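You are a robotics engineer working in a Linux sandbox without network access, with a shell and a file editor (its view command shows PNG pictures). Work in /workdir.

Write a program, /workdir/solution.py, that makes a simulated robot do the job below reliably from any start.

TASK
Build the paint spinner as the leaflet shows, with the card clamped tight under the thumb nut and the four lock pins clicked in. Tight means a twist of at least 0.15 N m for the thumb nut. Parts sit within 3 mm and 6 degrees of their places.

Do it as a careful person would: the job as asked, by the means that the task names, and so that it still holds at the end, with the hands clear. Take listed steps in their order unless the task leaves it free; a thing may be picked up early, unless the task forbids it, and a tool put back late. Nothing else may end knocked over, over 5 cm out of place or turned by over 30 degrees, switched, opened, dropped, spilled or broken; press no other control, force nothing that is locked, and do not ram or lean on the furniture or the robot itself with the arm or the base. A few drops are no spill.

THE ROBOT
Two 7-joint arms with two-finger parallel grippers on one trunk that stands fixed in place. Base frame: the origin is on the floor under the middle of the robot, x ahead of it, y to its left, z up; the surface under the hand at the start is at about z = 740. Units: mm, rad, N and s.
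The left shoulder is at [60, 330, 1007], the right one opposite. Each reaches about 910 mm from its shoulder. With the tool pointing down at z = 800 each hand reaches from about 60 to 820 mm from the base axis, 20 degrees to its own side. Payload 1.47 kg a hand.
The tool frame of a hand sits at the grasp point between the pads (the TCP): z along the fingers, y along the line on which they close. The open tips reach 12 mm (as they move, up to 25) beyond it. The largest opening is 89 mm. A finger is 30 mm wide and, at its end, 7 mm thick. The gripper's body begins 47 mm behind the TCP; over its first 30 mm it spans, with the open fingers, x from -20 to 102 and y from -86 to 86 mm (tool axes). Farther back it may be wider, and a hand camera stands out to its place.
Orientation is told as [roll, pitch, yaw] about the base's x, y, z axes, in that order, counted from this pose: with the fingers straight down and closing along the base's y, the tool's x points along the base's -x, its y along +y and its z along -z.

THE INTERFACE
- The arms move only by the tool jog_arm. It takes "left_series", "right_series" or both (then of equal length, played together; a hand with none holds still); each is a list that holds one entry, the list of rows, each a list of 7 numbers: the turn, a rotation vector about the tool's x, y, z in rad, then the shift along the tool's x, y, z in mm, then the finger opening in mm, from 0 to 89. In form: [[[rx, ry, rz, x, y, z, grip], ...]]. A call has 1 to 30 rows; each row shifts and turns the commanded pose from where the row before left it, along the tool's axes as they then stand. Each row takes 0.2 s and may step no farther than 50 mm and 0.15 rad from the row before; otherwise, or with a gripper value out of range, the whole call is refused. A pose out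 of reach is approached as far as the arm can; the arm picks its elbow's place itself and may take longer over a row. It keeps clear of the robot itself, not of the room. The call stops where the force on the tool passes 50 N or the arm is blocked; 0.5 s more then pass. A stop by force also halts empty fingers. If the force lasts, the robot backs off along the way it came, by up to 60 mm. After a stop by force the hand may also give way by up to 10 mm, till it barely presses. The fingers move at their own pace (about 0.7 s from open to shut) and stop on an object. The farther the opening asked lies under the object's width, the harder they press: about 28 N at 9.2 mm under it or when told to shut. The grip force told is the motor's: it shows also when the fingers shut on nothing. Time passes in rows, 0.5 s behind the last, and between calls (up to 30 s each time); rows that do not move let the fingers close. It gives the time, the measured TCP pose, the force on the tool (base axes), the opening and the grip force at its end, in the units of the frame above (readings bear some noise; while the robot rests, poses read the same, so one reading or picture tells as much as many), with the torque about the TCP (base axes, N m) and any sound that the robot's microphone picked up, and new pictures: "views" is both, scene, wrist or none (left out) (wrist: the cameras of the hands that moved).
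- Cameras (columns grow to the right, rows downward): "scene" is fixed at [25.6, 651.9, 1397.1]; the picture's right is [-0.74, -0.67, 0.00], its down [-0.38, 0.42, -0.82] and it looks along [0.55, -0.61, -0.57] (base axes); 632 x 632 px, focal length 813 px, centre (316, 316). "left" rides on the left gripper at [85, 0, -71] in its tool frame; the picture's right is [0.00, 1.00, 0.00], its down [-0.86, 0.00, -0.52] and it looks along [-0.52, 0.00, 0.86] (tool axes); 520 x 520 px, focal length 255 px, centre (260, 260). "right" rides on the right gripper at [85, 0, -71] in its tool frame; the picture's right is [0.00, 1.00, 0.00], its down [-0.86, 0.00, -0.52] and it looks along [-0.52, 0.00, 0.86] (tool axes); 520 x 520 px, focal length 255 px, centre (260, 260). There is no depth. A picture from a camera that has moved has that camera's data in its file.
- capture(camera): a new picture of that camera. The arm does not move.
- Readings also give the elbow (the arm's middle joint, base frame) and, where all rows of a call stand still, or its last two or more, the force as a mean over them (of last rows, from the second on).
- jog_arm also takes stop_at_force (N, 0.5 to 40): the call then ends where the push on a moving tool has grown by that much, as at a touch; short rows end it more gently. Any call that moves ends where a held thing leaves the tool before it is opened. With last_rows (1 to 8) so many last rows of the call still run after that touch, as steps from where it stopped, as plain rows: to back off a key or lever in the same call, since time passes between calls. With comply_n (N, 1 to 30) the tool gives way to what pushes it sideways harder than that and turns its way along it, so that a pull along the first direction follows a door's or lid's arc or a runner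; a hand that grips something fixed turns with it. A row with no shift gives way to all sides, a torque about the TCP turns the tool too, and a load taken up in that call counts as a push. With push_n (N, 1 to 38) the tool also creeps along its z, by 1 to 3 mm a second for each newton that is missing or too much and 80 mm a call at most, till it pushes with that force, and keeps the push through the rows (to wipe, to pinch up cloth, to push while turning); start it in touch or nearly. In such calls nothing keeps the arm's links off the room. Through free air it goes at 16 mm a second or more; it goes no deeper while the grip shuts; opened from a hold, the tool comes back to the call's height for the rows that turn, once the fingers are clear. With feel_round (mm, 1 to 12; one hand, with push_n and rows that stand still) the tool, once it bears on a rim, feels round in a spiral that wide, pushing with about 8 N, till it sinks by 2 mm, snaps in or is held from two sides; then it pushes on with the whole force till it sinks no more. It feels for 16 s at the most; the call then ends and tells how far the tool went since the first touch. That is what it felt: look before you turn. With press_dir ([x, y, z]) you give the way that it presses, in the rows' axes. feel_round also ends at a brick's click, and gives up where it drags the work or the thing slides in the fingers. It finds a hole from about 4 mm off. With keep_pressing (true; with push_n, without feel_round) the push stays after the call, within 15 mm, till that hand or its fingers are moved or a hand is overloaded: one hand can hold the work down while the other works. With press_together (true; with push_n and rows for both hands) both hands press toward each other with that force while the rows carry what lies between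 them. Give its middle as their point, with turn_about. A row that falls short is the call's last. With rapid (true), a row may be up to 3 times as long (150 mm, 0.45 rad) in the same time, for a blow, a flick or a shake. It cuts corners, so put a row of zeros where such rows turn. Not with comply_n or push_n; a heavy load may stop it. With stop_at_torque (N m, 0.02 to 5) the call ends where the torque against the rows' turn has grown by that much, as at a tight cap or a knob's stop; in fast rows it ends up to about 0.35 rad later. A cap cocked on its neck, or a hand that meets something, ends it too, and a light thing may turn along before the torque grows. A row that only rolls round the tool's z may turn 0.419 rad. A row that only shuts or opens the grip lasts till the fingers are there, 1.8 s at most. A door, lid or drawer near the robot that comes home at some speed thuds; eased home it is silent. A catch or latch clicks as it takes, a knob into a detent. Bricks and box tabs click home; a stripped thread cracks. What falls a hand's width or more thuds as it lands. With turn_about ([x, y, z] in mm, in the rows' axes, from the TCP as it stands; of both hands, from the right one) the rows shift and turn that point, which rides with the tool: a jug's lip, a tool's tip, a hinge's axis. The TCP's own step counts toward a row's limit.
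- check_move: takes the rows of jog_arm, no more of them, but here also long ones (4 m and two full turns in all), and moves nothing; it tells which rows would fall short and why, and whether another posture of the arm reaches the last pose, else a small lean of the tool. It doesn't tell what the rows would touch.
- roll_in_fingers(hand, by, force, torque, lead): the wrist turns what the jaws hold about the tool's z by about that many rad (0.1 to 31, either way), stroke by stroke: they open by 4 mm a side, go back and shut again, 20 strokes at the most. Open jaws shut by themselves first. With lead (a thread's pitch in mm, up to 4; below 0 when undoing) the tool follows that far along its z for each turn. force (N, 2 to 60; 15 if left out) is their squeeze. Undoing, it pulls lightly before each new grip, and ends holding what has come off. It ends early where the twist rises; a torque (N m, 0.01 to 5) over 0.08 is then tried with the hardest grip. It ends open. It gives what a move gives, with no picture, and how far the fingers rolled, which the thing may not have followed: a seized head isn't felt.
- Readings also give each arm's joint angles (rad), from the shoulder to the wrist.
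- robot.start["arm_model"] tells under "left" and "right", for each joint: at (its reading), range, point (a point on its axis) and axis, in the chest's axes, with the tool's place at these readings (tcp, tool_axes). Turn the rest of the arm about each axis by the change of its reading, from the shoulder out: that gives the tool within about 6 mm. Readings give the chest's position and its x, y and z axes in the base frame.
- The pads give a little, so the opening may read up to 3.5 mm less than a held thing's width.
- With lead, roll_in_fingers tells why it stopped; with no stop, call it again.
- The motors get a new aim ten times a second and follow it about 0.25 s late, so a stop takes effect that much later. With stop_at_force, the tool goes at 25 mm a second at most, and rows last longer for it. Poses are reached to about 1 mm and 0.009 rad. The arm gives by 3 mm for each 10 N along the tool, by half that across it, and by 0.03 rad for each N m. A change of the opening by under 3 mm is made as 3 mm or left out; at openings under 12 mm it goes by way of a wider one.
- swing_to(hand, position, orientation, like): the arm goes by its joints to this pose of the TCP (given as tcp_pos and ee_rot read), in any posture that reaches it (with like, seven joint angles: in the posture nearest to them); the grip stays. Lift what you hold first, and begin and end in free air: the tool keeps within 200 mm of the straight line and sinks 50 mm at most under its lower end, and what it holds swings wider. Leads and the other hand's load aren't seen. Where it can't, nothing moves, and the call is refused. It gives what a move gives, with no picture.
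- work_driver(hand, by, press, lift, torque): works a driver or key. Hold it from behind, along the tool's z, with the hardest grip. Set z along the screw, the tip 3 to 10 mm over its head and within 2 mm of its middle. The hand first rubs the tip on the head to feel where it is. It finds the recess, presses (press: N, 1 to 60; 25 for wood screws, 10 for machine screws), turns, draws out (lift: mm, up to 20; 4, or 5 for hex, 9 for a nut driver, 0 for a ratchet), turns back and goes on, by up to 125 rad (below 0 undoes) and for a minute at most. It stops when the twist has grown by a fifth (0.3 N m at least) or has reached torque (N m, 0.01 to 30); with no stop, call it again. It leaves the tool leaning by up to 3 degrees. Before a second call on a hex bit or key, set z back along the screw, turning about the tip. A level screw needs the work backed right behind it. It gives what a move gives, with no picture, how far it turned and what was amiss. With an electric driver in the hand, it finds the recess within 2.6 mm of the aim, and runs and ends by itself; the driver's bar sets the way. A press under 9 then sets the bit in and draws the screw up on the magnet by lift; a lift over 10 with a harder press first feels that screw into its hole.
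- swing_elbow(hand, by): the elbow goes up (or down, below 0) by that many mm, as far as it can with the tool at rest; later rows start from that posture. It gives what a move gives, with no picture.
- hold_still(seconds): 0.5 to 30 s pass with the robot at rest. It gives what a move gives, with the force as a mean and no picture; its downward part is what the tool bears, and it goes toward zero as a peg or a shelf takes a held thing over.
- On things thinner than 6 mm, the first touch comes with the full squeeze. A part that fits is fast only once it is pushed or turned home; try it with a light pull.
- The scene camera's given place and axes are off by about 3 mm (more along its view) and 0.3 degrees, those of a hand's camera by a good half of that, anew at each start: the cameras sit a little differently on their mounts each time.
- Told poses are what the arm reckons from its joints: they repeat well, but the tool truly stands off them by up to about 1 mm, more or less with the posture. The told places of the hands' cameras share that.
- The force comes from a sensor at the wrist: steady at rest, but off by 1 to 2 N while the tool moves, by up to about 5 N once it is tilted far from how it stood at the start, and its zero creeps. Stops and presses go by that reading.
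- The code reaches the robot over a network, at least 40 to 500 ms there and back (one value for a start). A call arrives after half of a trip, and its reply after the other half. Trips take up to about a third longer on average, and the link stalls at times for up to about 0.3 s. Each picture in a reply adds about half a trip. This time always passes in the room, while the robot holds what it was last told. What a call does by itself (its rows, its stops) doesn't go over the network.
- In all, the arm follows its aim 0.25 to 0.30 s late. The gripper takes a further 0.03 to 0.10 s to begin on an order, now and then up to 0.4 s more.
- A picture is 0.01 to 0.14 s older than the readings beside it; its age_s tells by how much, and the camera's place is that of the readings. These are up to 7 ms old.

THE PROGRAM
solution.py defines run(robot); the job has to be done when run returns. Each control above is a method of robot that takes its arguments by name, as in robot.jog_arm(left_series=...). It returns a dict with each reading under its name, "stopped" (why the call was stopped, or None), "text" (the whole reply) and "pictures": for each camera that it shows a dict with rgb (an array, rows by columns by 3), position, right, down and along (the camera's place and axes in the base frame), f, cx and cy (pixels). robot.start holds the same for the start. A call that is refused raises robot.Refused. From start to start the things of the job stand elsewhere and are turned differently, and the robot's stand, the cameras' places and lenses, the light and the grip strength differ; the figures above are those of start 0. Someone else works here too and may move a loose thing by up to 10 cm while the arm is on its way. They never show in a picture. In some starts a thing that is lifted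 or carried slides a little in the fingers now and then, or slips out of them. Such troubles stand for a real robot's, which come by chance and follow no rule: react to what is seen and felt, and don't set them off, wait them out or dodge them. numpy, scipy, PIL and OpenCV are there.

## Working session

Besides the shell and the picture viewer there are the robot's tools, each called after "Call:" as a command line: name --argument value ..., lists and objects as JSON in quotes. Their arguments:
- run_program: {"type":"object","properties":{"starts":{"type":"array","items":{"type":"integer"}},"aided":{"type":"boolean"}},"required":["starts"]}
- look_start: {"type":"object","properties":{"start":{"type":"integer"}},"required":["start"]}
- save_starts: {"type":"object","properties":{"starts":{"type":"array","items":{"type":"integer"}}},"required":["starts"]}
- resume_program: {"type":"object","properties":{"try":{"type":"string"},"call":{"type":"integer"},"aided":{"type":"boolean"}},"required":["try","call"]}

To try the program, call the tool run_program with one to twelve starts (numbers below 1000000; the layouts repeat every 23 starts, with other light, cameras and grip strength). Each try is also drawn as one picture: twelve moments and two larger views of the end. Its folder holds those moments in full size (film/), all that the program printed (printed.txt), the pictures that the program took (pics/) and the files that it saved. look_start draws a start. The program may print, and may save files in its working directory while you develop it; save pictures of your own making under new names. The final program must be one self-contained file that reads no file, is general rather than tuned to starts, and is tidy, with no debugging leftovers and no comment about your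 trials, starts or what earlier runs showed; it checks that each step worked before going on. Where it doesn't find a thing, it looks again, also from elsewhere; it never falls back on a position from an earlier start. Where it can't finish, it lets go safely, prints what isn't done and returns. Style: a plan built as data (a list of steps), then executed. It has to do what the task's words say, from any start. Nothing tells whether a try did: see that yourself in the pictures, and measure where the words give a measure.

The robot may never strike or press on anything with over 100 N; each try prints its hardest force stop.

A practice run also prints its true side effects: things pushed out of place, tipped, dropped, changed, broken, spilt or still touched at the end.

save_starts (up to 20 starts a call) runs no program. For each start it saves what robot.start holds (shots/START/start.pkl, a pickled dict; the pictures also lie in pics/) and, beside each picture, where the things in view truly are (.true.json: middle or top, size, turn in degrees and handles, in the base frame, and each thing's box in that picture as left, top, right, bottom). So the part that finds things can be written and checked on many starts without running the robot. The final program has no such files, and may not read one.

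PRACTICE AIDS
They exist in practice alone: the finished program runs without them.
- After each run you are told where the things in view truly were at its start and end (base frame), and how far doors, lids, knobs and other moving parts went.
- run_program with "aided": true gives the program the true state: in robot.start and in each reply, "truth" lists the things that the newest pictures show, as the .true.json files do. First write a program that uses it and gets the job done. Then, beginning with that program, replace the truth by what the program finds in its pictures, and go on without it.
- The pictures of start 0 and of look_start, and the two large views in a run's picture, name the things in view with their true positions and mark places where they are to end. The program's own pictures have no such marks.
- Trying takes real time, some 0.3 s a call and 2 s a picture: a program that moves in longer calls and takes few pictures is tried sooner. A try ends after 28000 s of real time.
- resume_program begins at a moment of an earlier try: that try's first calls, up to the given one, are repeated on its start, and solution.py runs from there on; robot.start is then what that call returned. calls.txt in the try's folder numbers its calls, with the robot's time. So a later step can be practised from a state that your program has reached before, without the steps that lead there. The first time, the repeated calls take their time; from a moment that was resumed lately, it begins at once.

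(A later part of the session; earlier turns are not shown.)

View /workdir/tmp/a.png

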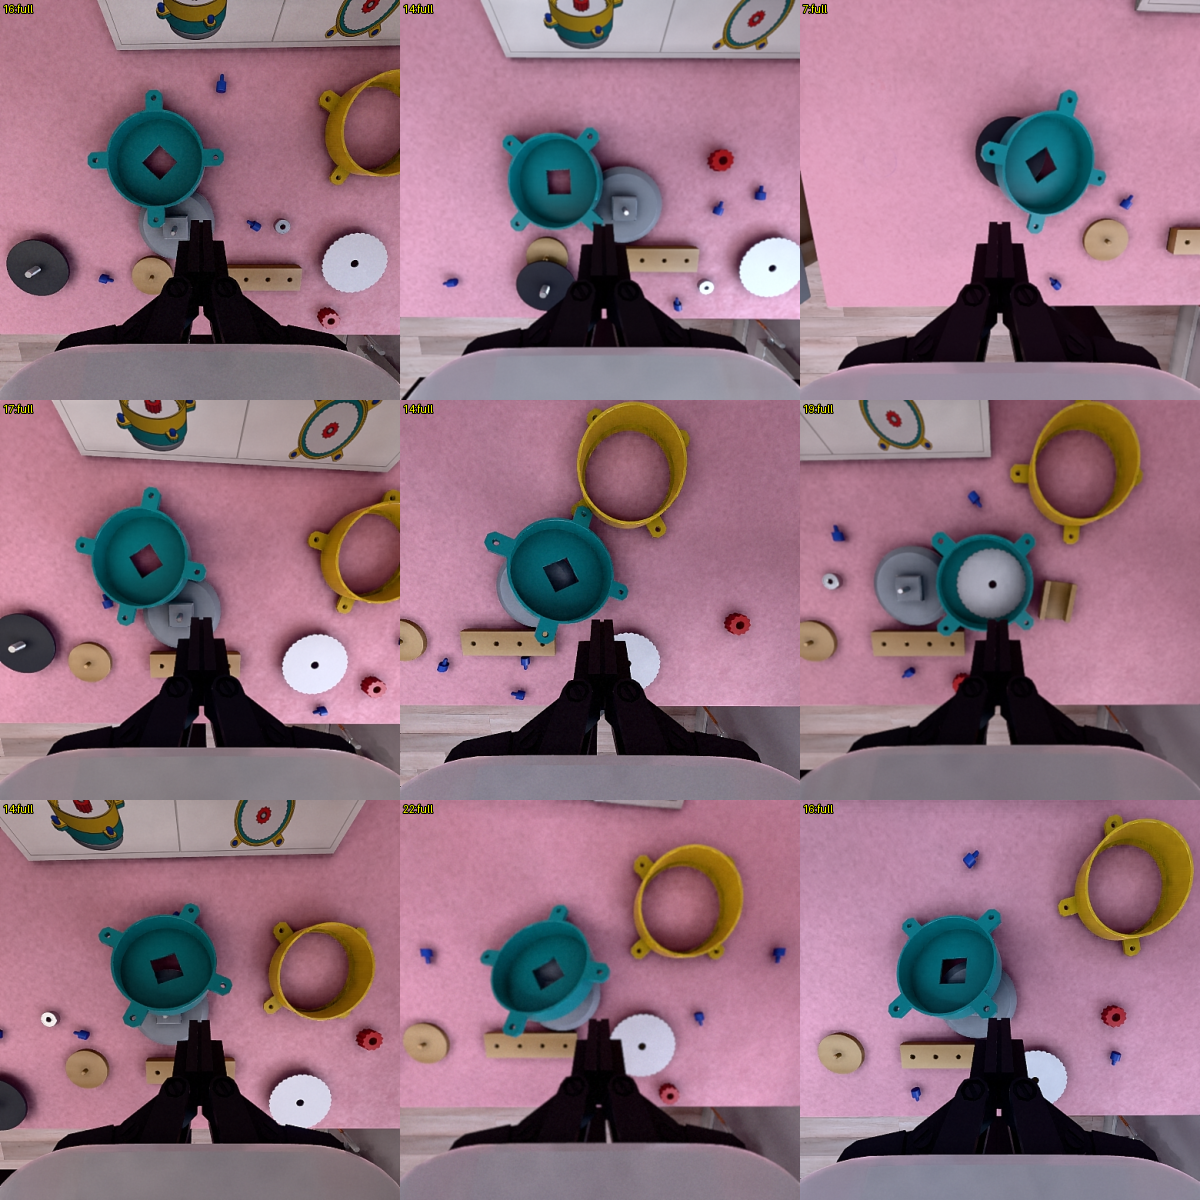

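```bash
cd /workdir; ls; wc -l dev/p*.py; ls runs | tail -15
```

```text
dev
dev_old
pics
runs
shots
solution.py
start0
tmp
   187 dev/p1_motion.py
   272 dev/p2_hand.py
   179 dev/p3_shapes.py
   294 dev/p4_vision.py
   216 dev/p5_bench.py
   435 dev/p6_handling.py
   599 dev/p7_build.py
  2182 total
049_start71
049_start72
049_start73
050_start0
050_start10
050_start12
050_start14
050_start16
050_start18
050_start2
050_start20
050_start22
050_start4
050_start6
050_start8
```

```bash
cd /workdir; cat dev/p3_shapes.py dev/p4_vision.py
```

```text
# ---------------------------------------------------------------- shapes

def circle(radius, count=36, x=0.0):
    angles = 2 * math.pi * np.arange(count) / count
    radius = radius * 3 / (2 + math.cos(math.pi / count) ** 2)
    return np.c_[x + radius * np.cos(angles), radius * np.sin(angles)]


def oblong(x0, x1, y0, y1):
    return np.array([[x1, y1], [x0, y1], [x0, y0], [x1, y0]], float)


def prism(outline, z0, z1):
    """The corners of a convex solid."""
    return np.vstack([np.c_[outline, np.full(len(outline), z)] for z in (z0, z1)])


def box(x0, x1, y0, y1, z0, z1):
    return prism(oblong(x0, x1, y0, y1), z0, z1)


def ring(outer, inner, z0, z1):
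    """A plate with a hole, as convex solids."""
    return [prism(np.array([outer[i - 1], outer[i], inner[i], inner[i - 1]]), z0, z1)
            for i in range(len(outer))]


def square(half, count):
    points = circle(1.0, count)
    return half * points / np.abs(points).max(axis=1, keepdims=True)


def lugs(z0, z1):
    half = np.array([[90.9, 0], [90.9, 4.9], [85.4, 11], [81, 11], [64, 11], [64, 4.9]], float)
    outer = np.vstack([half, [[64, 0]], half[:0:-1] * (1, -1)])
    lug = ring(outer, circle(3.25, 12, HOLE_RADIUS), z0, z1)
    return [solid @ spin(rad(angle)).T for angle in (45, 135, 225, 315) for solid in lug]


def on_edge(solids, radius, thickness):
    """The solids of a disc, stood on its rim with its axis along x."""
    return [(solid - thickness / 2 * UP) @ turn(vec(0, QUARTER, 0)).T + radius * UP for solid in solids]


def fingertips(opening):
    """The ends of both fingers in the tool frame, as the hand's camera sees them."""
    end, gap = tip_reach(opening) - 1.1, opening / 2 + 0.2

    def plate(half, top, corner, y0, y1):
        edge = [(half, end - 26), (half, top - corner), (half - 0.3 * corner, top - 0.3 * corner),
                (half - corner, top)]
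        return np.array([(s * x, y, z) for x, z in edge for s in (1, -1) for y in (y0, y1)])

    finger = [plate(15.2, end, 2.5, gap + 1.8, gap + 7.1), plate(14.7, end - 0.9, 2.9, gap, gap + 1.8),
              box(-8, 8.6, gap + 3, gap + 13, end - 26, end - 9.7)]
    return [solid * (1, s, 1) for solid in finger for s in (1, -1)]


def gripper_boxes(opening):
    """The gripper with its camera and wrist in the tool frame, as x, y and z ranges."""
    end, gap = tip_reach(opening), opening / 2
    finger = [(-15, 15, gap, gap + 7, end - 42, end),
              (-8, 8, gap, gap + 13, end - 42, end - 7),
              (-18, 18, gap, gap + 22, end - 54, end - 36),
              (-18, 18, 8, gap + 36, -50, end - 52),
              (-20, 20, 8, 52 + 0.4 * opening, -80, end - 60)]
    boxes = finger + [(x0, x1, -y1, -y0, z0, z1) for x0, x1, y0, y1, z0, z1 in finger]
    return np.array(boxes + [(-30, 30, -50, 50, -85, -47), (-38, 38, -54, 54, -150, -70),
                             (-58, 0, -17, 17, -125, -82), (30, 80, -10, 10, -140, -85),
                             (72, 112, -17, 17, -102, -64), (-48, 48, -48, 48, -330, -140)], float)


@functools.lru_cache(maxsize=None)
def gripper_points(opening):
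    """Points all over the gripper's surface, in the tool frame."""
    faces = []
    for ranges in gripper_boxes(opening):
        ticks = [np.linspace(a, b, math.ceil((b - a) / 6) + 1) for a, b in ranges.reshape(3, 2)]
        grid = np.stack(np.meshgrid(*ticks), axis=-1)
        outside = np.ones(grid.shape[:3], bool)
        outside[1:-1, 1:-1, 1:-1] = False
        faces.append(grid[outside])
    return np.vstack(faces)


class Shape:
    """Convex solids of one colour; period is the turn after which they look the same.

    bulk are the solids that take up room, where these are not just those that show in the colour;
    rough is how far the true outline strays from the solids'.
    """

    def __init__(self, colour, solids, period=None, bulk=(), rough=0.0):
        self.colour, self.period, self.rough = colour, period, rough
        self.corners = np.vstack(solids)
        cuts = np.cumsum([0] + [len(solid) for solid in solids])
        self.solids = [slice(a, b) for a, b in zip(cuts, cuts[1:])]
        self.top = self.corners[:, 2].max()
        self.middle = (self.corners[:, 2].min() + self.top) / 2
        self.radius = np.hypot(*self.corners[:, :2].T).max()
        self.whole = Shape(colour, bulk) if bulk else self


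HOLE_RADIUS = 80.9
PIN_HEAD, PIN_SHANK = 11.3, 10.0
PIN = [prism(circle(6.55, 16), -PIN_HEAD, 0),
       np.vstack([prism(circle(2.45, 12), 0, 8.6), prism(circle(1.8, 12), 8.6, PIN_SHANK)])]
SPINDLE = prism(circle(4, 12), 34, 56)
BEARING = [prism(circle(12, 24), 0, 10)]
BEARING_TOP = ring(circle(11.7, 24), circle(4.3, 24), 9.5, 10)
BEARING_UPPER_RIM = ring(circle(12, 24), circle(11.5, 24), 0, 10)[10:16]
NUT = [prism(circle(15.4, 24), 0.5, 14.5)]
SHAPES = {
    "leaflet": Shape("pale", [np.vstack([box(-96, -94, -210, 210, 0, 1),
                                         box(38, 40, -210, 210, 264, 265)])], 2 * math.pi,
                     [box(-97 + 9.6 * i, 97, -210, 210, 0, 19 * (i + 1)) for i in range(14)]),
    "tub": Shape("teal", ring(circle(66.05, 48), circle(63, 48), 0, 30) + lugs(24, 30) +
                 ring(circle(65, 24), square(19, 24), 0, 4.5), QUARTER),
    "collar": Shape("yellow", ring(circle(66.2, 48), circle(62.8, 48), 5.5, 38.7) + lugs(5.5, 9.3) +
                    ring(circle(63, 48), circle(59.6, 48), 0, 7), QUARTER),
    "card": Shape("white", ring(circle(51.5), circle(6.3), 0, 1.2)),
    "base": Shape("pale", [np.vstack([prism(circle(59.6), 13, 13.2), prism(circle(50.3), 14, 22)]),
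                           prism(circle(18, 12), 22, 34)],
                  bulk=[np.vstack([prism(circle(60), 0, 13.2), prism(circle(50.3), 14, 22)]),
                        box(-18, 18, -18, 18, 22, 34), SPINDLE]),
    "platter": Shape("black", [prism(circle(49.6), 14.6, 16.6)],
                     bulk=[prism(circle(10, 12), 0, 15), prism(circle(49.6), 14.6, 16.6),
                           prism(circle(6, 12), 16, 34)]),
    "pin holder": Shape("wood", [box(-72.3, 72.3, -19.5, 19.5, 0, 16)], math.pi),
    "platter rest": Shape("wood", [prism(circle(34.6), 0, 8.2), prism(circle(3, 8), 8, 18)]),
    "card rest": Shape("wood", [prism(circle(39), 0, 18)]),
    "nut": Shape("red", NUT, rough=0.8),
    "nut on edge": Shape("red", on_edge(NUT, 15.7, 15), math.pi, rough=0.8),
    "pin": Shape("blue", [solid @ turn(vec(0, QUARTER, 0)).T for solid in PIN], 2 * math.pi),
    "standing pin": Shape("blue", [solid + PIN_HEAD * UP for solid in PIN]),
    "bearing": Shape("pale", BEARING_TOP, bulk=BEARING),
    "bearing on edge": Shape("grey", on_edge(BEARING_UPPER_RIM, 12, 10), math.pi, on_edge(BEARING, 12, 10)),
    "bearing from close by": Shape("grey", BEARING_TOP),
    "boss": Shape("grey", [np.vstack([box(-18, 18, -18, 18, 32, 32), box(-16, 16, -16, 16, 34, 34)])],
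                  QUARTER),
}


class Thing:
    """A shape at a pose; p is the middle of its foot, or of a pin's shoulder."""

    def __init__(self, kind, p, rot=None, shape=None):
        self.kind, self.shape = kind, shape or SHAPES[kind]
        self.p = np.array(p, float)
        self.rot = np.eye(3) if rot is None else rot
        self.quality = 0.0

    @property
    def yaw(self):
        return azimuth_of(self.rot[:, 0])

    @property
    def tilt(self):
        return math.acos(min(1.0, self.rot[2, 2]))

    def at(self, p, rot=None):
        return Thing(self.kind, p, self.rot if rot is None else rot, self.shape)

    def whole(self):
        return Thing(self.kind, self.p, self.rot, self.shape.whole)

    def corners(self):
        return self.shape.corners @ self.rot.T + self.p

    def distance(self, p):
        return length((self.p - p)[:2])


def gripper_at(p, rot, opening, own=False):
    """A gripper as a thing that hides others; its own camera sees only the fingers."""
    boxes = gripper_boxes(opening)[:10 if own else None]
    return Thing("gripper", p, rot, Shape("dark", [box(*ranges) for ranges in boxes]))


# ---------------------------------------------------------------- seeing

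def colour_masks(rgb):
    """Sorts the pixels by their colour relative to the table top's."""
    smooth = cv2.GaussianBlur(rgb, (0, 0), 0.7) + 8
    r, g, b = smooth[:430:2, ::2].reshape(-1, 3).T
    pink = (r > 1.24 * g) & (r < 1.9 * g) & (b > 1.02 * g) & (b < r) & (r > 80)
    table = (np.median(np.c_[r, g, b][pink], axis=0) if pink.sum() > 300
             else vec(187, 133, 156))
    red, light, blue = np.moveaxis(np.log(smooth / table), 2, 0)
    red, blue = red - light, blue - light
    neutral = (red > -0.7) & (red < -0.18) & (blue > -0.25) & (blue < 0.25)
    return {
        "table": (np.abs(red - 0.04) < 0.2) & (np.abs(blue) < 0.16) & (light > -1.2),
        "teal": (red < -0.75) & (blue < 0.25) & (blue > -0.45),
        "yellow": (blue < -0.72) & (red > -0.5) & (red < 0.35),
        "wood": (blue < -0.22) & (blue > -1.1) & (red > -0.32) & (red < 0.4),
        "blue": (blue > 0.3) & (blue - red > 0.65),
        "red": (red > 0.42) & (red - blue > 0.42),
        "grey": neutral,
        "pale": neutral & (light > -0.75),
        "white": neutral & (light > -0.3),
        "black": (red < -0.1) & (red > -0.7) & (np.abs(blue - 0.1) < 0.33) & (light < -0.6),
        "dark": light < -0.9,
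    }


class View:
    """One picture with its camera's place; hidden marks what grippers cover."""

    def __init__(self, picture, eye, axes):
        self.rgb = np.asarray(picture["rgb"], np.float32)
        self.f, self.centre = picture["f"], vec(picture["cx"], picture["cy"]) - 0.5
        self.eye, self.axes = eye, axes
        self.masks = colour_masks(self.rgb)
        self.hidden = np.zeros(self.rgb.shape[:2], bool)

    def pixels(self, points):
        local = (points - self.eye) @ self.axes.T
        return self.centre + self.f * local[..., :2] / np.maximum(local[..., 2:], 8.0)

    def depth(self, points):
        return (points - self.eye) @ self.axes[2]

    def on_level(self, pixels, z):
        """Where the rays through the pixels meet a level plane."""
        rays = ((pixels - self.centre) / self.f) @ self.axes[:2] + self.axes[2]
        return self.eye + rays * (z - self.eye[2]) / np.minimum(rays[..., 2:], -0.02)

    def draw(self, things, grow=0, scale=1):
        mask = np.zeros(np.multiply(self.hidden.shape, scale), np.uint8)
        for thing in things:
            corners = thing.corners()
            ahead = self.depth(corners) > 8
            pixels = np.round(16 * ((self.pixels(corners) + 0.5) * scale - 0.5)).astype(np.int32)
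            for solid in thing.shape.solids:
                if ahead[solid].sum() > 2:
                    cv2.fillConvexPoly(mask, cv2.convexHull(pixels[solid][ahead[solid]]), 1, shift=4)
        if grow:
            mask = cv2.dilate(mask, np.ones((2 * grow + 1,) * 2, np.uint8))
        return mask > 0

    def behind(self, things, grow=2):
        """The same view with these things counted as hiding what lies behind them."""
        view = copy.copy(self)
        view.hidden = self.hidden | self.draw([thing.whole() for thing in things], grow)
        return view

    @staticmethod
    def sample(image, pixels, outside=0.0):
        grid = pixels.astype(np.float32)
        return cv2.remap(image.astype(np.float32, copy=False), grid[..., 0], grid[..., 1],
                         cv2.INTER_LINEAR, borderValue=outside)

    def outline(self, thing):
        """Points on the thing's visible silhouette, with its outward normals in the picture."""
        corners = thing.corners()
        pixels = self.pixels(corners).astype(np.float32)
        starts, ends = [], []
        for solid in thing.shape.solids:
            hull = solid.start + cv2.convexHull(pixels[solid], returnPoints=False).ravel()
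            starts += [*hull]
            ends += [*hull[1:], hull[0]]
        sides = pixels[ends] - pixels[starts]
        sizes = np.linalg.norm(sides, axis=1) + 1e-6
        counts = np.clip(np.round(sizes / 2.5), sizes > 0.7, 60).astype(int)
        side = np.repeat(np.arange(len(sizes)), counts)
        share = (np.arange(len(side)) - (np.cumsum(counts) - counts)[side] + 0.5) / counts[side]
        points = corners[starts][side] + share[:, None] * (corners[ends] - corners[starts])[side]
        normals = (sides[:, ::-1] * (1, -1) / sizes[:, None])[side]
        if not len(points):
            return points, normals
        at = self.pixels(points)
        covered = self.sample(self.draw([thing], scale=3), 3 * (at + 0.8 * normals)[None] + 1, 1.0)
        keep = (covered[0] < 0.3) & (self.sample(self.hidden, at[None], 1.0)[0] < 0.3)
        return points[keep], normals[keep]

    def edges(self, points, normals, colour, reach):
        """How many pixels along each normal the colour really ends; NaN where it doesn't."""
        steps = np.arange(-reach - 3, reach + 4)
        at = self.pixels(points)
        line = at[:, None] + steps[None, :, None] * normals[:, None]
        inside = self.sample(self.masks[colour], line)
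        blocked = self.sample(self.hidden, line, 1.0) > 0.3
        count = len(steps) - 5
        drop = sum(inside[:, i:i + count] - inside[:, 5 - i:5 - i + count] for i in range(3)) / 3
        drop[blocked[:, :count] | blocked[:, 5:]] = 0
        offsets = steps[:count] + 2.5
        best = np.argmax(np.where(drop > 0.55, drop - 0.4 * np.abs(offsets) / reach, -1), axis=1)
        found = drop[np.arange(len(at)), best] > 0.55
        shift = offsets[best]
        fine = np.arange(-2.5, 2.6, 0.5)
        for _ in range(2):
            line = at[:, None] + (shift[:, None] + fine)[..., None] * normals[:, None]
            shades = self.sample(self.rgb, line)
            inner, outer = shades[:, :2].mean(axis=1), shades[:, -2:].mean(axis=1)
            contrast = inner - outer
            share = (((shades[:, 1:-1] - outer[:, None]) * contrast[:, None]).sum(axis=2) /
                     ((contrast ** 2).sum(axis=1)[:, None] + 30))
            shift = shift + np.clip(4.5 * (np.clip(share, -0.1, 1.1).mean(axis=1) - 0.5), -1, 1)
        return np.where(found, shift, np.nan)


ON_LEVEL = (30, 30, 0, 0, 0, 0.5)


def fit(views, guess, freedom=ON_LEVEL, reaches=(6, 4, 2, 2), frame=np.eye(3)):
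    """Moves a thing till its silhouette lies on its colour's edges in the views.

    freedom tells how far it may be off: along the frame's axes in mm and about them in rad.
    """
    thing, moved = guess.at(guess.p), np.zeros(6)
    ways = np.kron(np.eye(2), frame) * freedom
    if not guess.shape.period:
        ways[3:] -= np.outer(guess.rot[:, 2], guess.rot[:, 2] @ ways[3:])
    slack = guess.shape.rough * views[0].f / length(guess.p - views[0].eye)
    for reach in reaches:
        rows, misses, expected = [], [], 0
        for view in views:
            points, normals = view.outline(thing)
            if not len(points):
                continue
            expected += len(points)
            miss = view.edges(points, normals, thing.shape.colour, reach + round(slack))
            slope = np.stack([((view.pixels(points + 0.1 * axis) - view.pixels(points)) *
                               normals).sum(axis=1) / 0.1 for axis in np.eye(3)], axis=1)
            rows.append(np.c_[slope, np.cross(points - thing.p, slope)][~np.isnan(miss)])
            misses.append(miss[~np.isnan(miss)])
        if sum(map(len, misses)) < 6:
            return guess.at(guess.p)
        near = np.maximum(1.0, 0.7 * np.linalg.norm(np.vstack(rows)[:, :3], axis=1)) + slack / 2
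        rows, misses = np.vstack(rows) @ ways, np.concatenate(misses)
        step = np.zeros(6)
        for width in np.geomspace(reach / 2, reach / 6, 4) + slack:
            weight = 1 / (1 + ((misses - rows @ step) / width) ** 2)
            step = np.linalg.solve(rows.T @ (rows * weight[:, None]) + 2 * np.eye(6),
                                   rows.T @ (misses * weight) - 2 * moved)
        moved += step
        thing = thing.at(thing.p + ways[:3] @ step, turn(ways[3:] @ step) @ thing.rot)
        thing.quality = float((np.abs(misses - rows @ step) < near).sum()) / max(expected, 16)
    return thing


def slide_onto(view, guess, reach):
    """The level shift and the yaw at which the silhouette covers most of its colour."""
    own, table = view.masks[guess.shape.colour], view.masks["table"]
    votes = np.where(view.hidden, -0.1, 1.25 * own - 0.75 * table - 0.25).astype(np.float32)
    votes = np.pad(votes, 2 * reach, constant_values=-0.1)
    wide = copy.copy(view)
    wide.centre, wide.hidden = view.centre + reach, np.pad(view.hidden, reach)
    period = guess.shape.period
    best, most = guess, -np.inf
    for yaw in np.arange(0, period, rad(20 if guess.shape.radius < 20 else 10)) if period else [0]:
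        thing = guess.at(guess.p, spin(wrap(yaw, period or 1.0)) @ guess.rot)
        mask = wide.draw([thing]).astype(np.uint8)
        x, y, w, h = cv2.boundingRect(mask)
        if w == 0:
            continue
        scores = cv2.matchTemplate(votes[y:y + h + 2 * reach, x:x + w + 2 * reach],
                                   mask[y:y + h, x:x + w].astype(np.float32), cv2.TM_CCORR)
        _, score, _, where = cv2.minMaxLoc(scores)
        if score > most:
            middle = thing.p + UP * thing.shape.middle
            there = view.on_level(view.pixels(middle) + where - reach, middle[2])
            best, most = thing.at(thing.p + there - middle), score
    return best


def shown(view, thing):
    """Which part of the thing's silhouette has its colour; none if the table shows through it."""
    mask = cv2.erode(view.draw([thing]).astype(np.uint8), np.ones((2, 2), np.uint8)) > 0
    seen = mask & ~view.hidden
    if (seen & view.masks["table"]).sum() >= 0.3 * seen.sum():
        return 0.0
    pixels = view.pixels(thing.corners())
    framed = np.mean(((pixels > 0) & (pixels < len(mask))).all(axis=1))
    return framed * (seen & view.masks[thing.shape.colour]).sum() / mask.sum()


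def is_gone(view, thing):
    """Whether the table shows where a thing should be."""
    pixels = view.pixels(thing.corners())
    if (view.sample(view.hidden, pixels[None], 1.0) < 0.5).mean() < 0.6:
        return False
    around = view.draw([thing], grow=3) & ~view.hidden
    seen = view.draw([thing]) & around
    return (view.masks["table"][seen].sum() > 0.7 * seen.sum() > 10 and
            view.masks[thing.shape.colour][around].sum() < 0.2 * seen.sum())


def search(view, kind, level, where, others=()):
    """The things of a kind that stand at that level, best first; where(points) says where to look."""
    shape = SHAPES[kind]
    middle = level + shape.middle
    free = view.masks[shape.colour] & ~view.behind(others, grow=1).hidden
    free = cv2.morphologyEx(free.astype(np.uint8), cv2.MORPH_OPEN, np.ones((3, 3), np.uint8))
    found = []
    for _ in range(10):
        count, labels, stats, centres = cv2.connectedComponentsWithStats(free)
        places = view.on_level(centres, middle)
        sizes = stats[:, cv2.CC_STAT_AREA] * where(places)
        blob = 1 + int(np.argmax(np.r_[sizes[1:], 0.5]))
        if blob == count:
            break
        guess = Thing(kind, vec(*places[blob, :2], level))
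        drawn = view.draw([guess]).sum()
        if 0.08 * drawn < sizes[blob] < 8 * drawn:
            reach = int(4 + 0.8 * shape.radius * view.f / view.depth(guess.p))
            if shape.radius > 20:
                guess = slide_onto(view, guess, reach)
            thing = fit([view], slide_onto(view, guess, min(reach, 20)), reaches=(4, 3, 2, 2))
            part = shown(view, thing)
            if thing.quality > 0.4 and part > 0.3 and where(thing.p):
                thing.quality *= part
                found.append(thing)
                before = free.sum()
                free[view.draw([thing], grow=2)] = 0
                if free.sum() < before - 0.2 * sizes[blob]:
                    continue
        free[labels == blob] = 0
    return sorted(found, key=lambda thing: -thing.quality)


def boss_yaw(view, base):
    """Which way the base's square boss is turned, from the edges on and round its top."""
    ticks = np.arange(-27.0, 27.1, 0.5)
    xs, ys = np.meshgrid(ticks, ticks)
    pixels = view.pixels(np.dstack([xs, ys, np.full_like(xs, 34.0)]) + base.p)
    spindle = Thing("spindle", base.p, shape=Shape("pale", [SPINDLE]))
    clear = view.sample(view.behind([spindle], grow=4).hidden, pixels, 1.0) == 0
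    grey = cv2.GaussianBlur(view.sample(view.rgb.mean(axis=2), pixels), (0, 0), 1.5)
    along_y, along_x = np.gradient(grey)
    slopes = (along_x + 1j * along_y)[clear & (np.hypot(xs, ys) < 27) & (np.hypot(xs, ys) > 13)]
    return float(np.angle((slopes ** 4 / (np.abs(slopes) ** 2 + 1e-6)).sum())) / 4


def table_extent(views):
    """The least and the greatest x and y of the table top, as far as the views show it."""
    xs, ys = np.arange(150.0, 1150, 5), np.arange(-900.0, 900, 5)
    grid = np.dstack([*np.meshgrid(xs, ys), np.full((len(ys), len(xs)), TABLE)])
    seen, pink = np.zeros((2, *grid.shape[:2]))
    for view in views:
        pixels = view.pixels(grid)
        clear = (view.sample(view.hidden, pixels, 1.0) < 0.1) & (view.depth(grid) > 50)
        seen += clear
        pink += clear * view.sample(view.masks["table"], pixels)
    top = cv2.morphologyEx((pink > 0.6 * seen).astype(np.uint8), cv2.MORPH_OPEN, np.ones((5, 5)))
    along, across = xs[top.sum(axis=0) > 70], ys[top.sum(axis=1) > 40]
    if not len(along) or not len(across):
        raise Trouble("the table is not to be seen")
    return vec(along[0], across[0]), vec(along[-1], across[-1])


def find_leaflet(views, where):
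    """The leaflet, from the front edge of the largest pale patch on the table."""
    best = None
    for view in views:
        rows, columns = np.indices(view.hidden.shape)
        places = view.on_level(np.dstack([columns, rows]), TABLE)
        pale = (view.masks["pale"] & ~view.hidden & where(places)).astype(np.uint8)
        pale = cv2.morphologyEx(pale, cv2.MORPH_CLOSE, np.ones((3, 3), np.uint8))
        count, labels = cv2.connectedComponents(cv2.erode(pale, np.ones((5, 5), np.uint8)))
        for patch in (places[labels == label] for label in range(1, count)):
            front = patch[patch[:, 0] < patch[:, 0].min() + 45]
            if np.ptp(front[:, 1]) < 150:
                continue
            for y in (front[:, 1].min() + 210, front[:, 1].max() - 210):
                thing = fit(views, Thing("leaflet", vec(front[:, 0].min() + 100, y, TABLE)),
                            (60, 60, 0, 0, 0, 0.1), (24, 16, 8, 4, 3))
                if best is None or thing.quality > best.quality:
                    best = thing
    return best if best and best.quality > 0.15 else None
```

```bash
cd /workdir; cat dev/p5_bench.py
```

```text
# ---------------------------------------------------------------- the table and what is on it

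COUNTS = {"tub": 1, "collar": 1, "base": 1, "card": 1, "platter": 1, "pin holder": 1,
          "platter rest": 1, "nut": 1, "pin": 4, "bearing": 1}
MOVABLE = ("base", "tub", "bearing", "platter", "nut", "collar", "pin")
UPSET = {"pin": "standing pin", "bearing": "bearing on edge", "nut": "nut on edge"}
OTHERWISE = {**UPSET, **{upset: flat for flat, upset in UPSET.items()}}
LEVELS = {"card": 18.0, "pin": 6.6}
# half the length and width, and the height, of the flat tops on which a small part may land
PERCHES = {"pin holder": (72, 20, 16.0), "platter rest": (35, 35, 8.2), "card": (52, 52, 1.2),
           "platter": (50, 50, 16.6), "tub": (50, 50, 4.5)}
MAY_LEAN = (12, 12, 6, 0.06, 0.06, 0.5)


def level_of(kind):
    return TABLE + LEVELS.get(kind, 0.0)


class Relief:
    """The heights of things on a grid over the table, widened by several margins."""

    CELL, CORNER, SIZE = 2.0, vec(100, -1000), (1000, 550)
    MARGINS = (16, 10, 6, 3)

    def __init__(self, things, limits):
        self.heights = np.full(self.SIZE, np.inf, np.float32)
        (x0, y0), (x1, y1) = self.cells(np.array(limits))
        self.heights[y0:y1, x0:x1] = TABLE + 0.4
        solids = []
        for thing in things:
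            corners = thing.whole().corners()
            solids += [corners[solid] for solid in thing.shape.whole.solids]
        for solid in sorted(solids, key=lambda solid: solid[:, 2].max()):
            cv2.fillConvexPoly(self.heights, cv2.convexHull(self.cells(solid)), solid[:, 2].max() + 1.5)
        self.widened = {margin: cv2.dilate(self.heights, cv2.getStructuringElement(
            cv2.MORPH_ELLIPSE, (2 * (margin // 2) + 1,) * 2)) for margin in self.MARGINS}

    def cells(self, points):
        cells = np.round((points[..., :2] - self.CORNER) / self.CELL).astype(np.int32)
        return np.clip(cells, 0, (self.SIZE[1] - 1, self.SIZE[0] - 1)).astype(np.int32)

    def room(self, points):
        """The widest margin that the points keep from everything; 0 if they keep none."""
        x, y = self.cells(points).T
        return next((margin for margin in self.MARGINS
                     if (points[:, 2] > self.widened[margin][y, x]).all()), 0)


class Bench:
    """What is known of the table: things lie about on it, built is the spinner so far.

    handled are the kinds of things that have been picked up, and so may have fallen.
    """

    def __init__(self, hands):
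        self.hands = hands
        self.things, self.built, self.handled = [], [], set()
        self.low, self.high = vec(300, -600), vec(1000, 600)

    def on_table(self, points):
        return ((points[..., :2] > self.low) & (points[..., :2] < self.high)).all(axis=-1)

    def of(self, kind):
        return [thing for thing in self.things if thing.kind == kind]

    def part(self, kind):
        return next((thing for thing in self.built if thing.kind == kind), None)

    def all(self, but=()):
        return [thing for thing in self.things + self.built if thing not in but]

    def fixed(self):
        """The things that are not to be moved out of a hand's way."""
        return [thing for thing in self.things if thing.kind not in (*MOVABLE, *OTHERWISE)] + self.built

    def loads(self):
        return [hand.held() for hand in self.hands if hand.load]

    def lacking(self, kind):
        """How many things of a kind are not known to lie flat, be held or be built in."""
        return COUNTS[kind] - [thing.kind for thing in self.all() + self.loads()].count(kind)

    def relief(self, things=None, including=None):
        """The relief over the table and a little beyond it, far enough to include some points."""
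        low, high = vec(Relief.CORNER[0], self.low[1] - 25), self.high + (0, 25)
        if including is not None:
            low[1] = min(low[1], including[:, 1].min() - 13)
            high[1] = max(high[1], including[:, 1].max() + 13)
        return Relief(self.all() if things is None else things, (low, high))

    def review(self, views):
        """Forgets the things in whose place the table shows, and searches for those it lacks."""
        views = [view.behind(self.loads()) for view in views]
        self.things = [thing for thing in self.things if thing.kind not in COUNTS
                       or not any(is_gone(view, thing) for view in views)]
        for kind in COUNTS:
            self.search_for(views, kind, self.lacking(kind))
        perches = sorted((thing for thing in self.all() if thing.kind in PERCHES),
                         key=lambda thing: -thing.p[2] - PERCHES[thing.kind][2])
        for kind in self.handled & {*UPSET}:
            for perch in perches:
                self.search_for(views, kind, self.lacking(kind), 0.5, perch)
            for thing in self.of(UPSET[kind])[self.lacking(kind):]:
                self.things.remove(thing)
            for perch in (None, *perches):
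                count = self.lacking(kind) - len(self.of(UPSET[kind]))
                self.search_for(views, UPSET[kind], count, 0.5, perch)

    def search_for(self, views, kind, count, quality=0.0, perch=None):
        """Notes up to that many more things of a kind that the views show on the table, or on a perch."""
        def on_perch(points):
            return (np.abs((points - perch.p) @ perch.rot)[..., :2] < PERCHES[perch.kind][:2]).all(axis=-1)

        level, where, others = level_of(kind), self.on_table, self.all()
        if perch:
            level += perch.p[2] + PERCHES[perch.kind][2] - TABLE
            where, others = on_perch, [thing for thing in others if thing.shape.radius < 20]
        found = [(thing, view) for view in views if count > 0
                 for thing in search(view, kind, level, where, others) if thing.quality > quality]
        for thing, view in sorted(found, key=lambda pair: -pair[0].quality):
            if count > 0 and all(thing.distance(other.p) > 12 for other in self.of(kind)):
                self.things.append(thing)
                count -= 1
                if kind == "platter":
                    self.measure(view, thing)
                if kind == "card" and not self.of("card rest"):
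                    self.things.append(Thing("card rest", vec(*thing.p[:2], TABLE)))

    def measure(self, view, thing):
        """Corrects a thing's pose from a view; tells whether the view shows it there."""
        neighbours = [other for other in self.all(but=[thing])
                      if other.whole().corners()[:, 2].max() > thing.corners()[:, 2].max() + 2]
        view = view.behind(neighbours + self.loads())
        freedom = MAY_LEAN if thing.kind == "platter" else ON_LEVEL
        model = Thing(thing.kind, thing.p, thing.rot, SHAPES.get(f"{thing.kind} from close by"))
        fits = [fit([view], guess, freedom, (8, 5, 3, 2, 2))
                for guess in (model, slide_onto(view, model, 20))]
        best = max(fits, key=lambda found: found.quality * shown(view, found))
        thing.quality = best.quality
        if best.quality < 0.4 or shown(view, best) < 0.2:
            return False
        thing.p, thing.rot = best.p, best.rot
        if thing.kind == "platter" and thing.tilt < rad(2.5):
            foot = min((TABLE, TABLE + 8), key=lambda z: abs(z - thing.p[2]))
            if abs(foot - thing.p[2]) < 4:
                best = fit([view], Thing("platter", vec(*thing.p[:2], foot)), reaches=(6, 3, 2))
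                thing.p, thing.rot = best.p, best.rot
        if thing.kind == "base":
            thing.rot = spin(boss_yaw(view, thing))
        return True

    def lies_otherwise(self, view, thing):
        """Whether a view shows a thing upset instead of flat, or the reverse; it is noted so, if it does."""
        kind = OTHERWISE.get(thing.kind)
        if not self.handled & {kind, thing.kind} or not kind:
            return False
        guess = slide_onto(view, Thing(kind, thing.p + (level_of(kind) - level_of(thing.kind)) * UP), 30)
        other = fit([view], guess, reaches=(8, 5, 3, 2, 2))
        if other.quality < max(0.55, thing.quality + 0.1):
            return False
        self.things[self.things.index(thing)] = other
        return True

    def measure_around(self, view, middle):
        for thing in self.all(but=[middle, *self.built]):
            if thing.kind in COUNTS and thing.distance(middle.p) < 80 + thing.shape.radius:
                pixels = view.pixels(thing.corners())
                if (view.sample(view.hidden, pixels[None], 1.0) < 0.5).mean() > 0.7:
                    self.measure(view, thing)

    def follow_spinner(self, view):
        """Corrects the spinner's place from a view; tells whether the view shows it there."""
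        known = self.part("collar") or self.part("tub") or self.part("base")
        view = view.behind(self.loads())
        seen = fit([view], known, reaches=(8, 5, 3, 2, 2))
        if seen.quality < 0.4:
            seen = next(iter(search(view, known.kind, known.p[2], self.on_table, self.things)), None)
            if seen is None:
                return False
        if known.kind == "base" and seen.distance(known.p) > 3:
            seen.rot = spin(boss_yaw(view, seen))
        twist, old = spin(wrap(seen.yaw - known.yaw, QUARTER)), known.p
        for thing in self.built:
            thing.p, thing.rot = seen.p + twist @ (thing.p - old), twist @ thing.rot
        if known.kind == "tub" and not self.part("platter"):
            self.follow_boss(view)
        return True

    def follow_boss(self, view):
        """Corrects the spindle's place from the boss where it shows in the tub."""
        base, tub = self.part("base"), self.part("tub")
        boss = Thing("boss", vec(*tub.p[:2], TABLE), tub.rot)
        covers = [Thing("spindle", boss.p, shape=Shape("grey", [SPINDLE])),
                  *filter(None, [self.part("bearing")])]
        boss = fit([view.behind(covers, grow=3)], boss, (3, 3, 0, 0, 0, 0.03), (5, 3, 2, 2))
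        if boss.quality > 0.5:
            base.p = boss.p

    def mismatch(self, view, hole):
        """How far the tub's hole lies aside of this hole of the collar."""
        collar = self.part("collar")
        tub = Thing("tub", vec(*collar.p[:2], self.part("tub").p[2]), collar.rot)
        tub = fit([view.behind([collar, *self.loads()], grow=1)], tub, (2, 2, 0, 0, 0, 0.03), (4, 3, 2, 2))
        return level_part(tub.p + tub.rot @ collar.rot.T @ (hole - collar.p) - hole) * (tub.quality > 0.25)

    def free_spots(self, radius, keep_free):
        """Places with room for a thing, each with how far it is from all else."""
        relief = self.relief(self.all() + keep_free)
        x, y = np.meshgrid(*(np.arange(size) * relief.CELL for size in relief.SIZE[::-1]))
        places = np.dstack([x, y]) + relief.CORNER
        free = (relief.heights < TABLE + 1) & self.on_table(places - 15) & self.on_table(places + 15)
        room = cv2.distanceTransform(free.astype(np.uint8), cv2.DIST_L2, 5) * relief.CELL - radius
        places, room = places[::8, ::8], room[::8, ::8]
        return zip(places[room > 12], room[room > 12])
```

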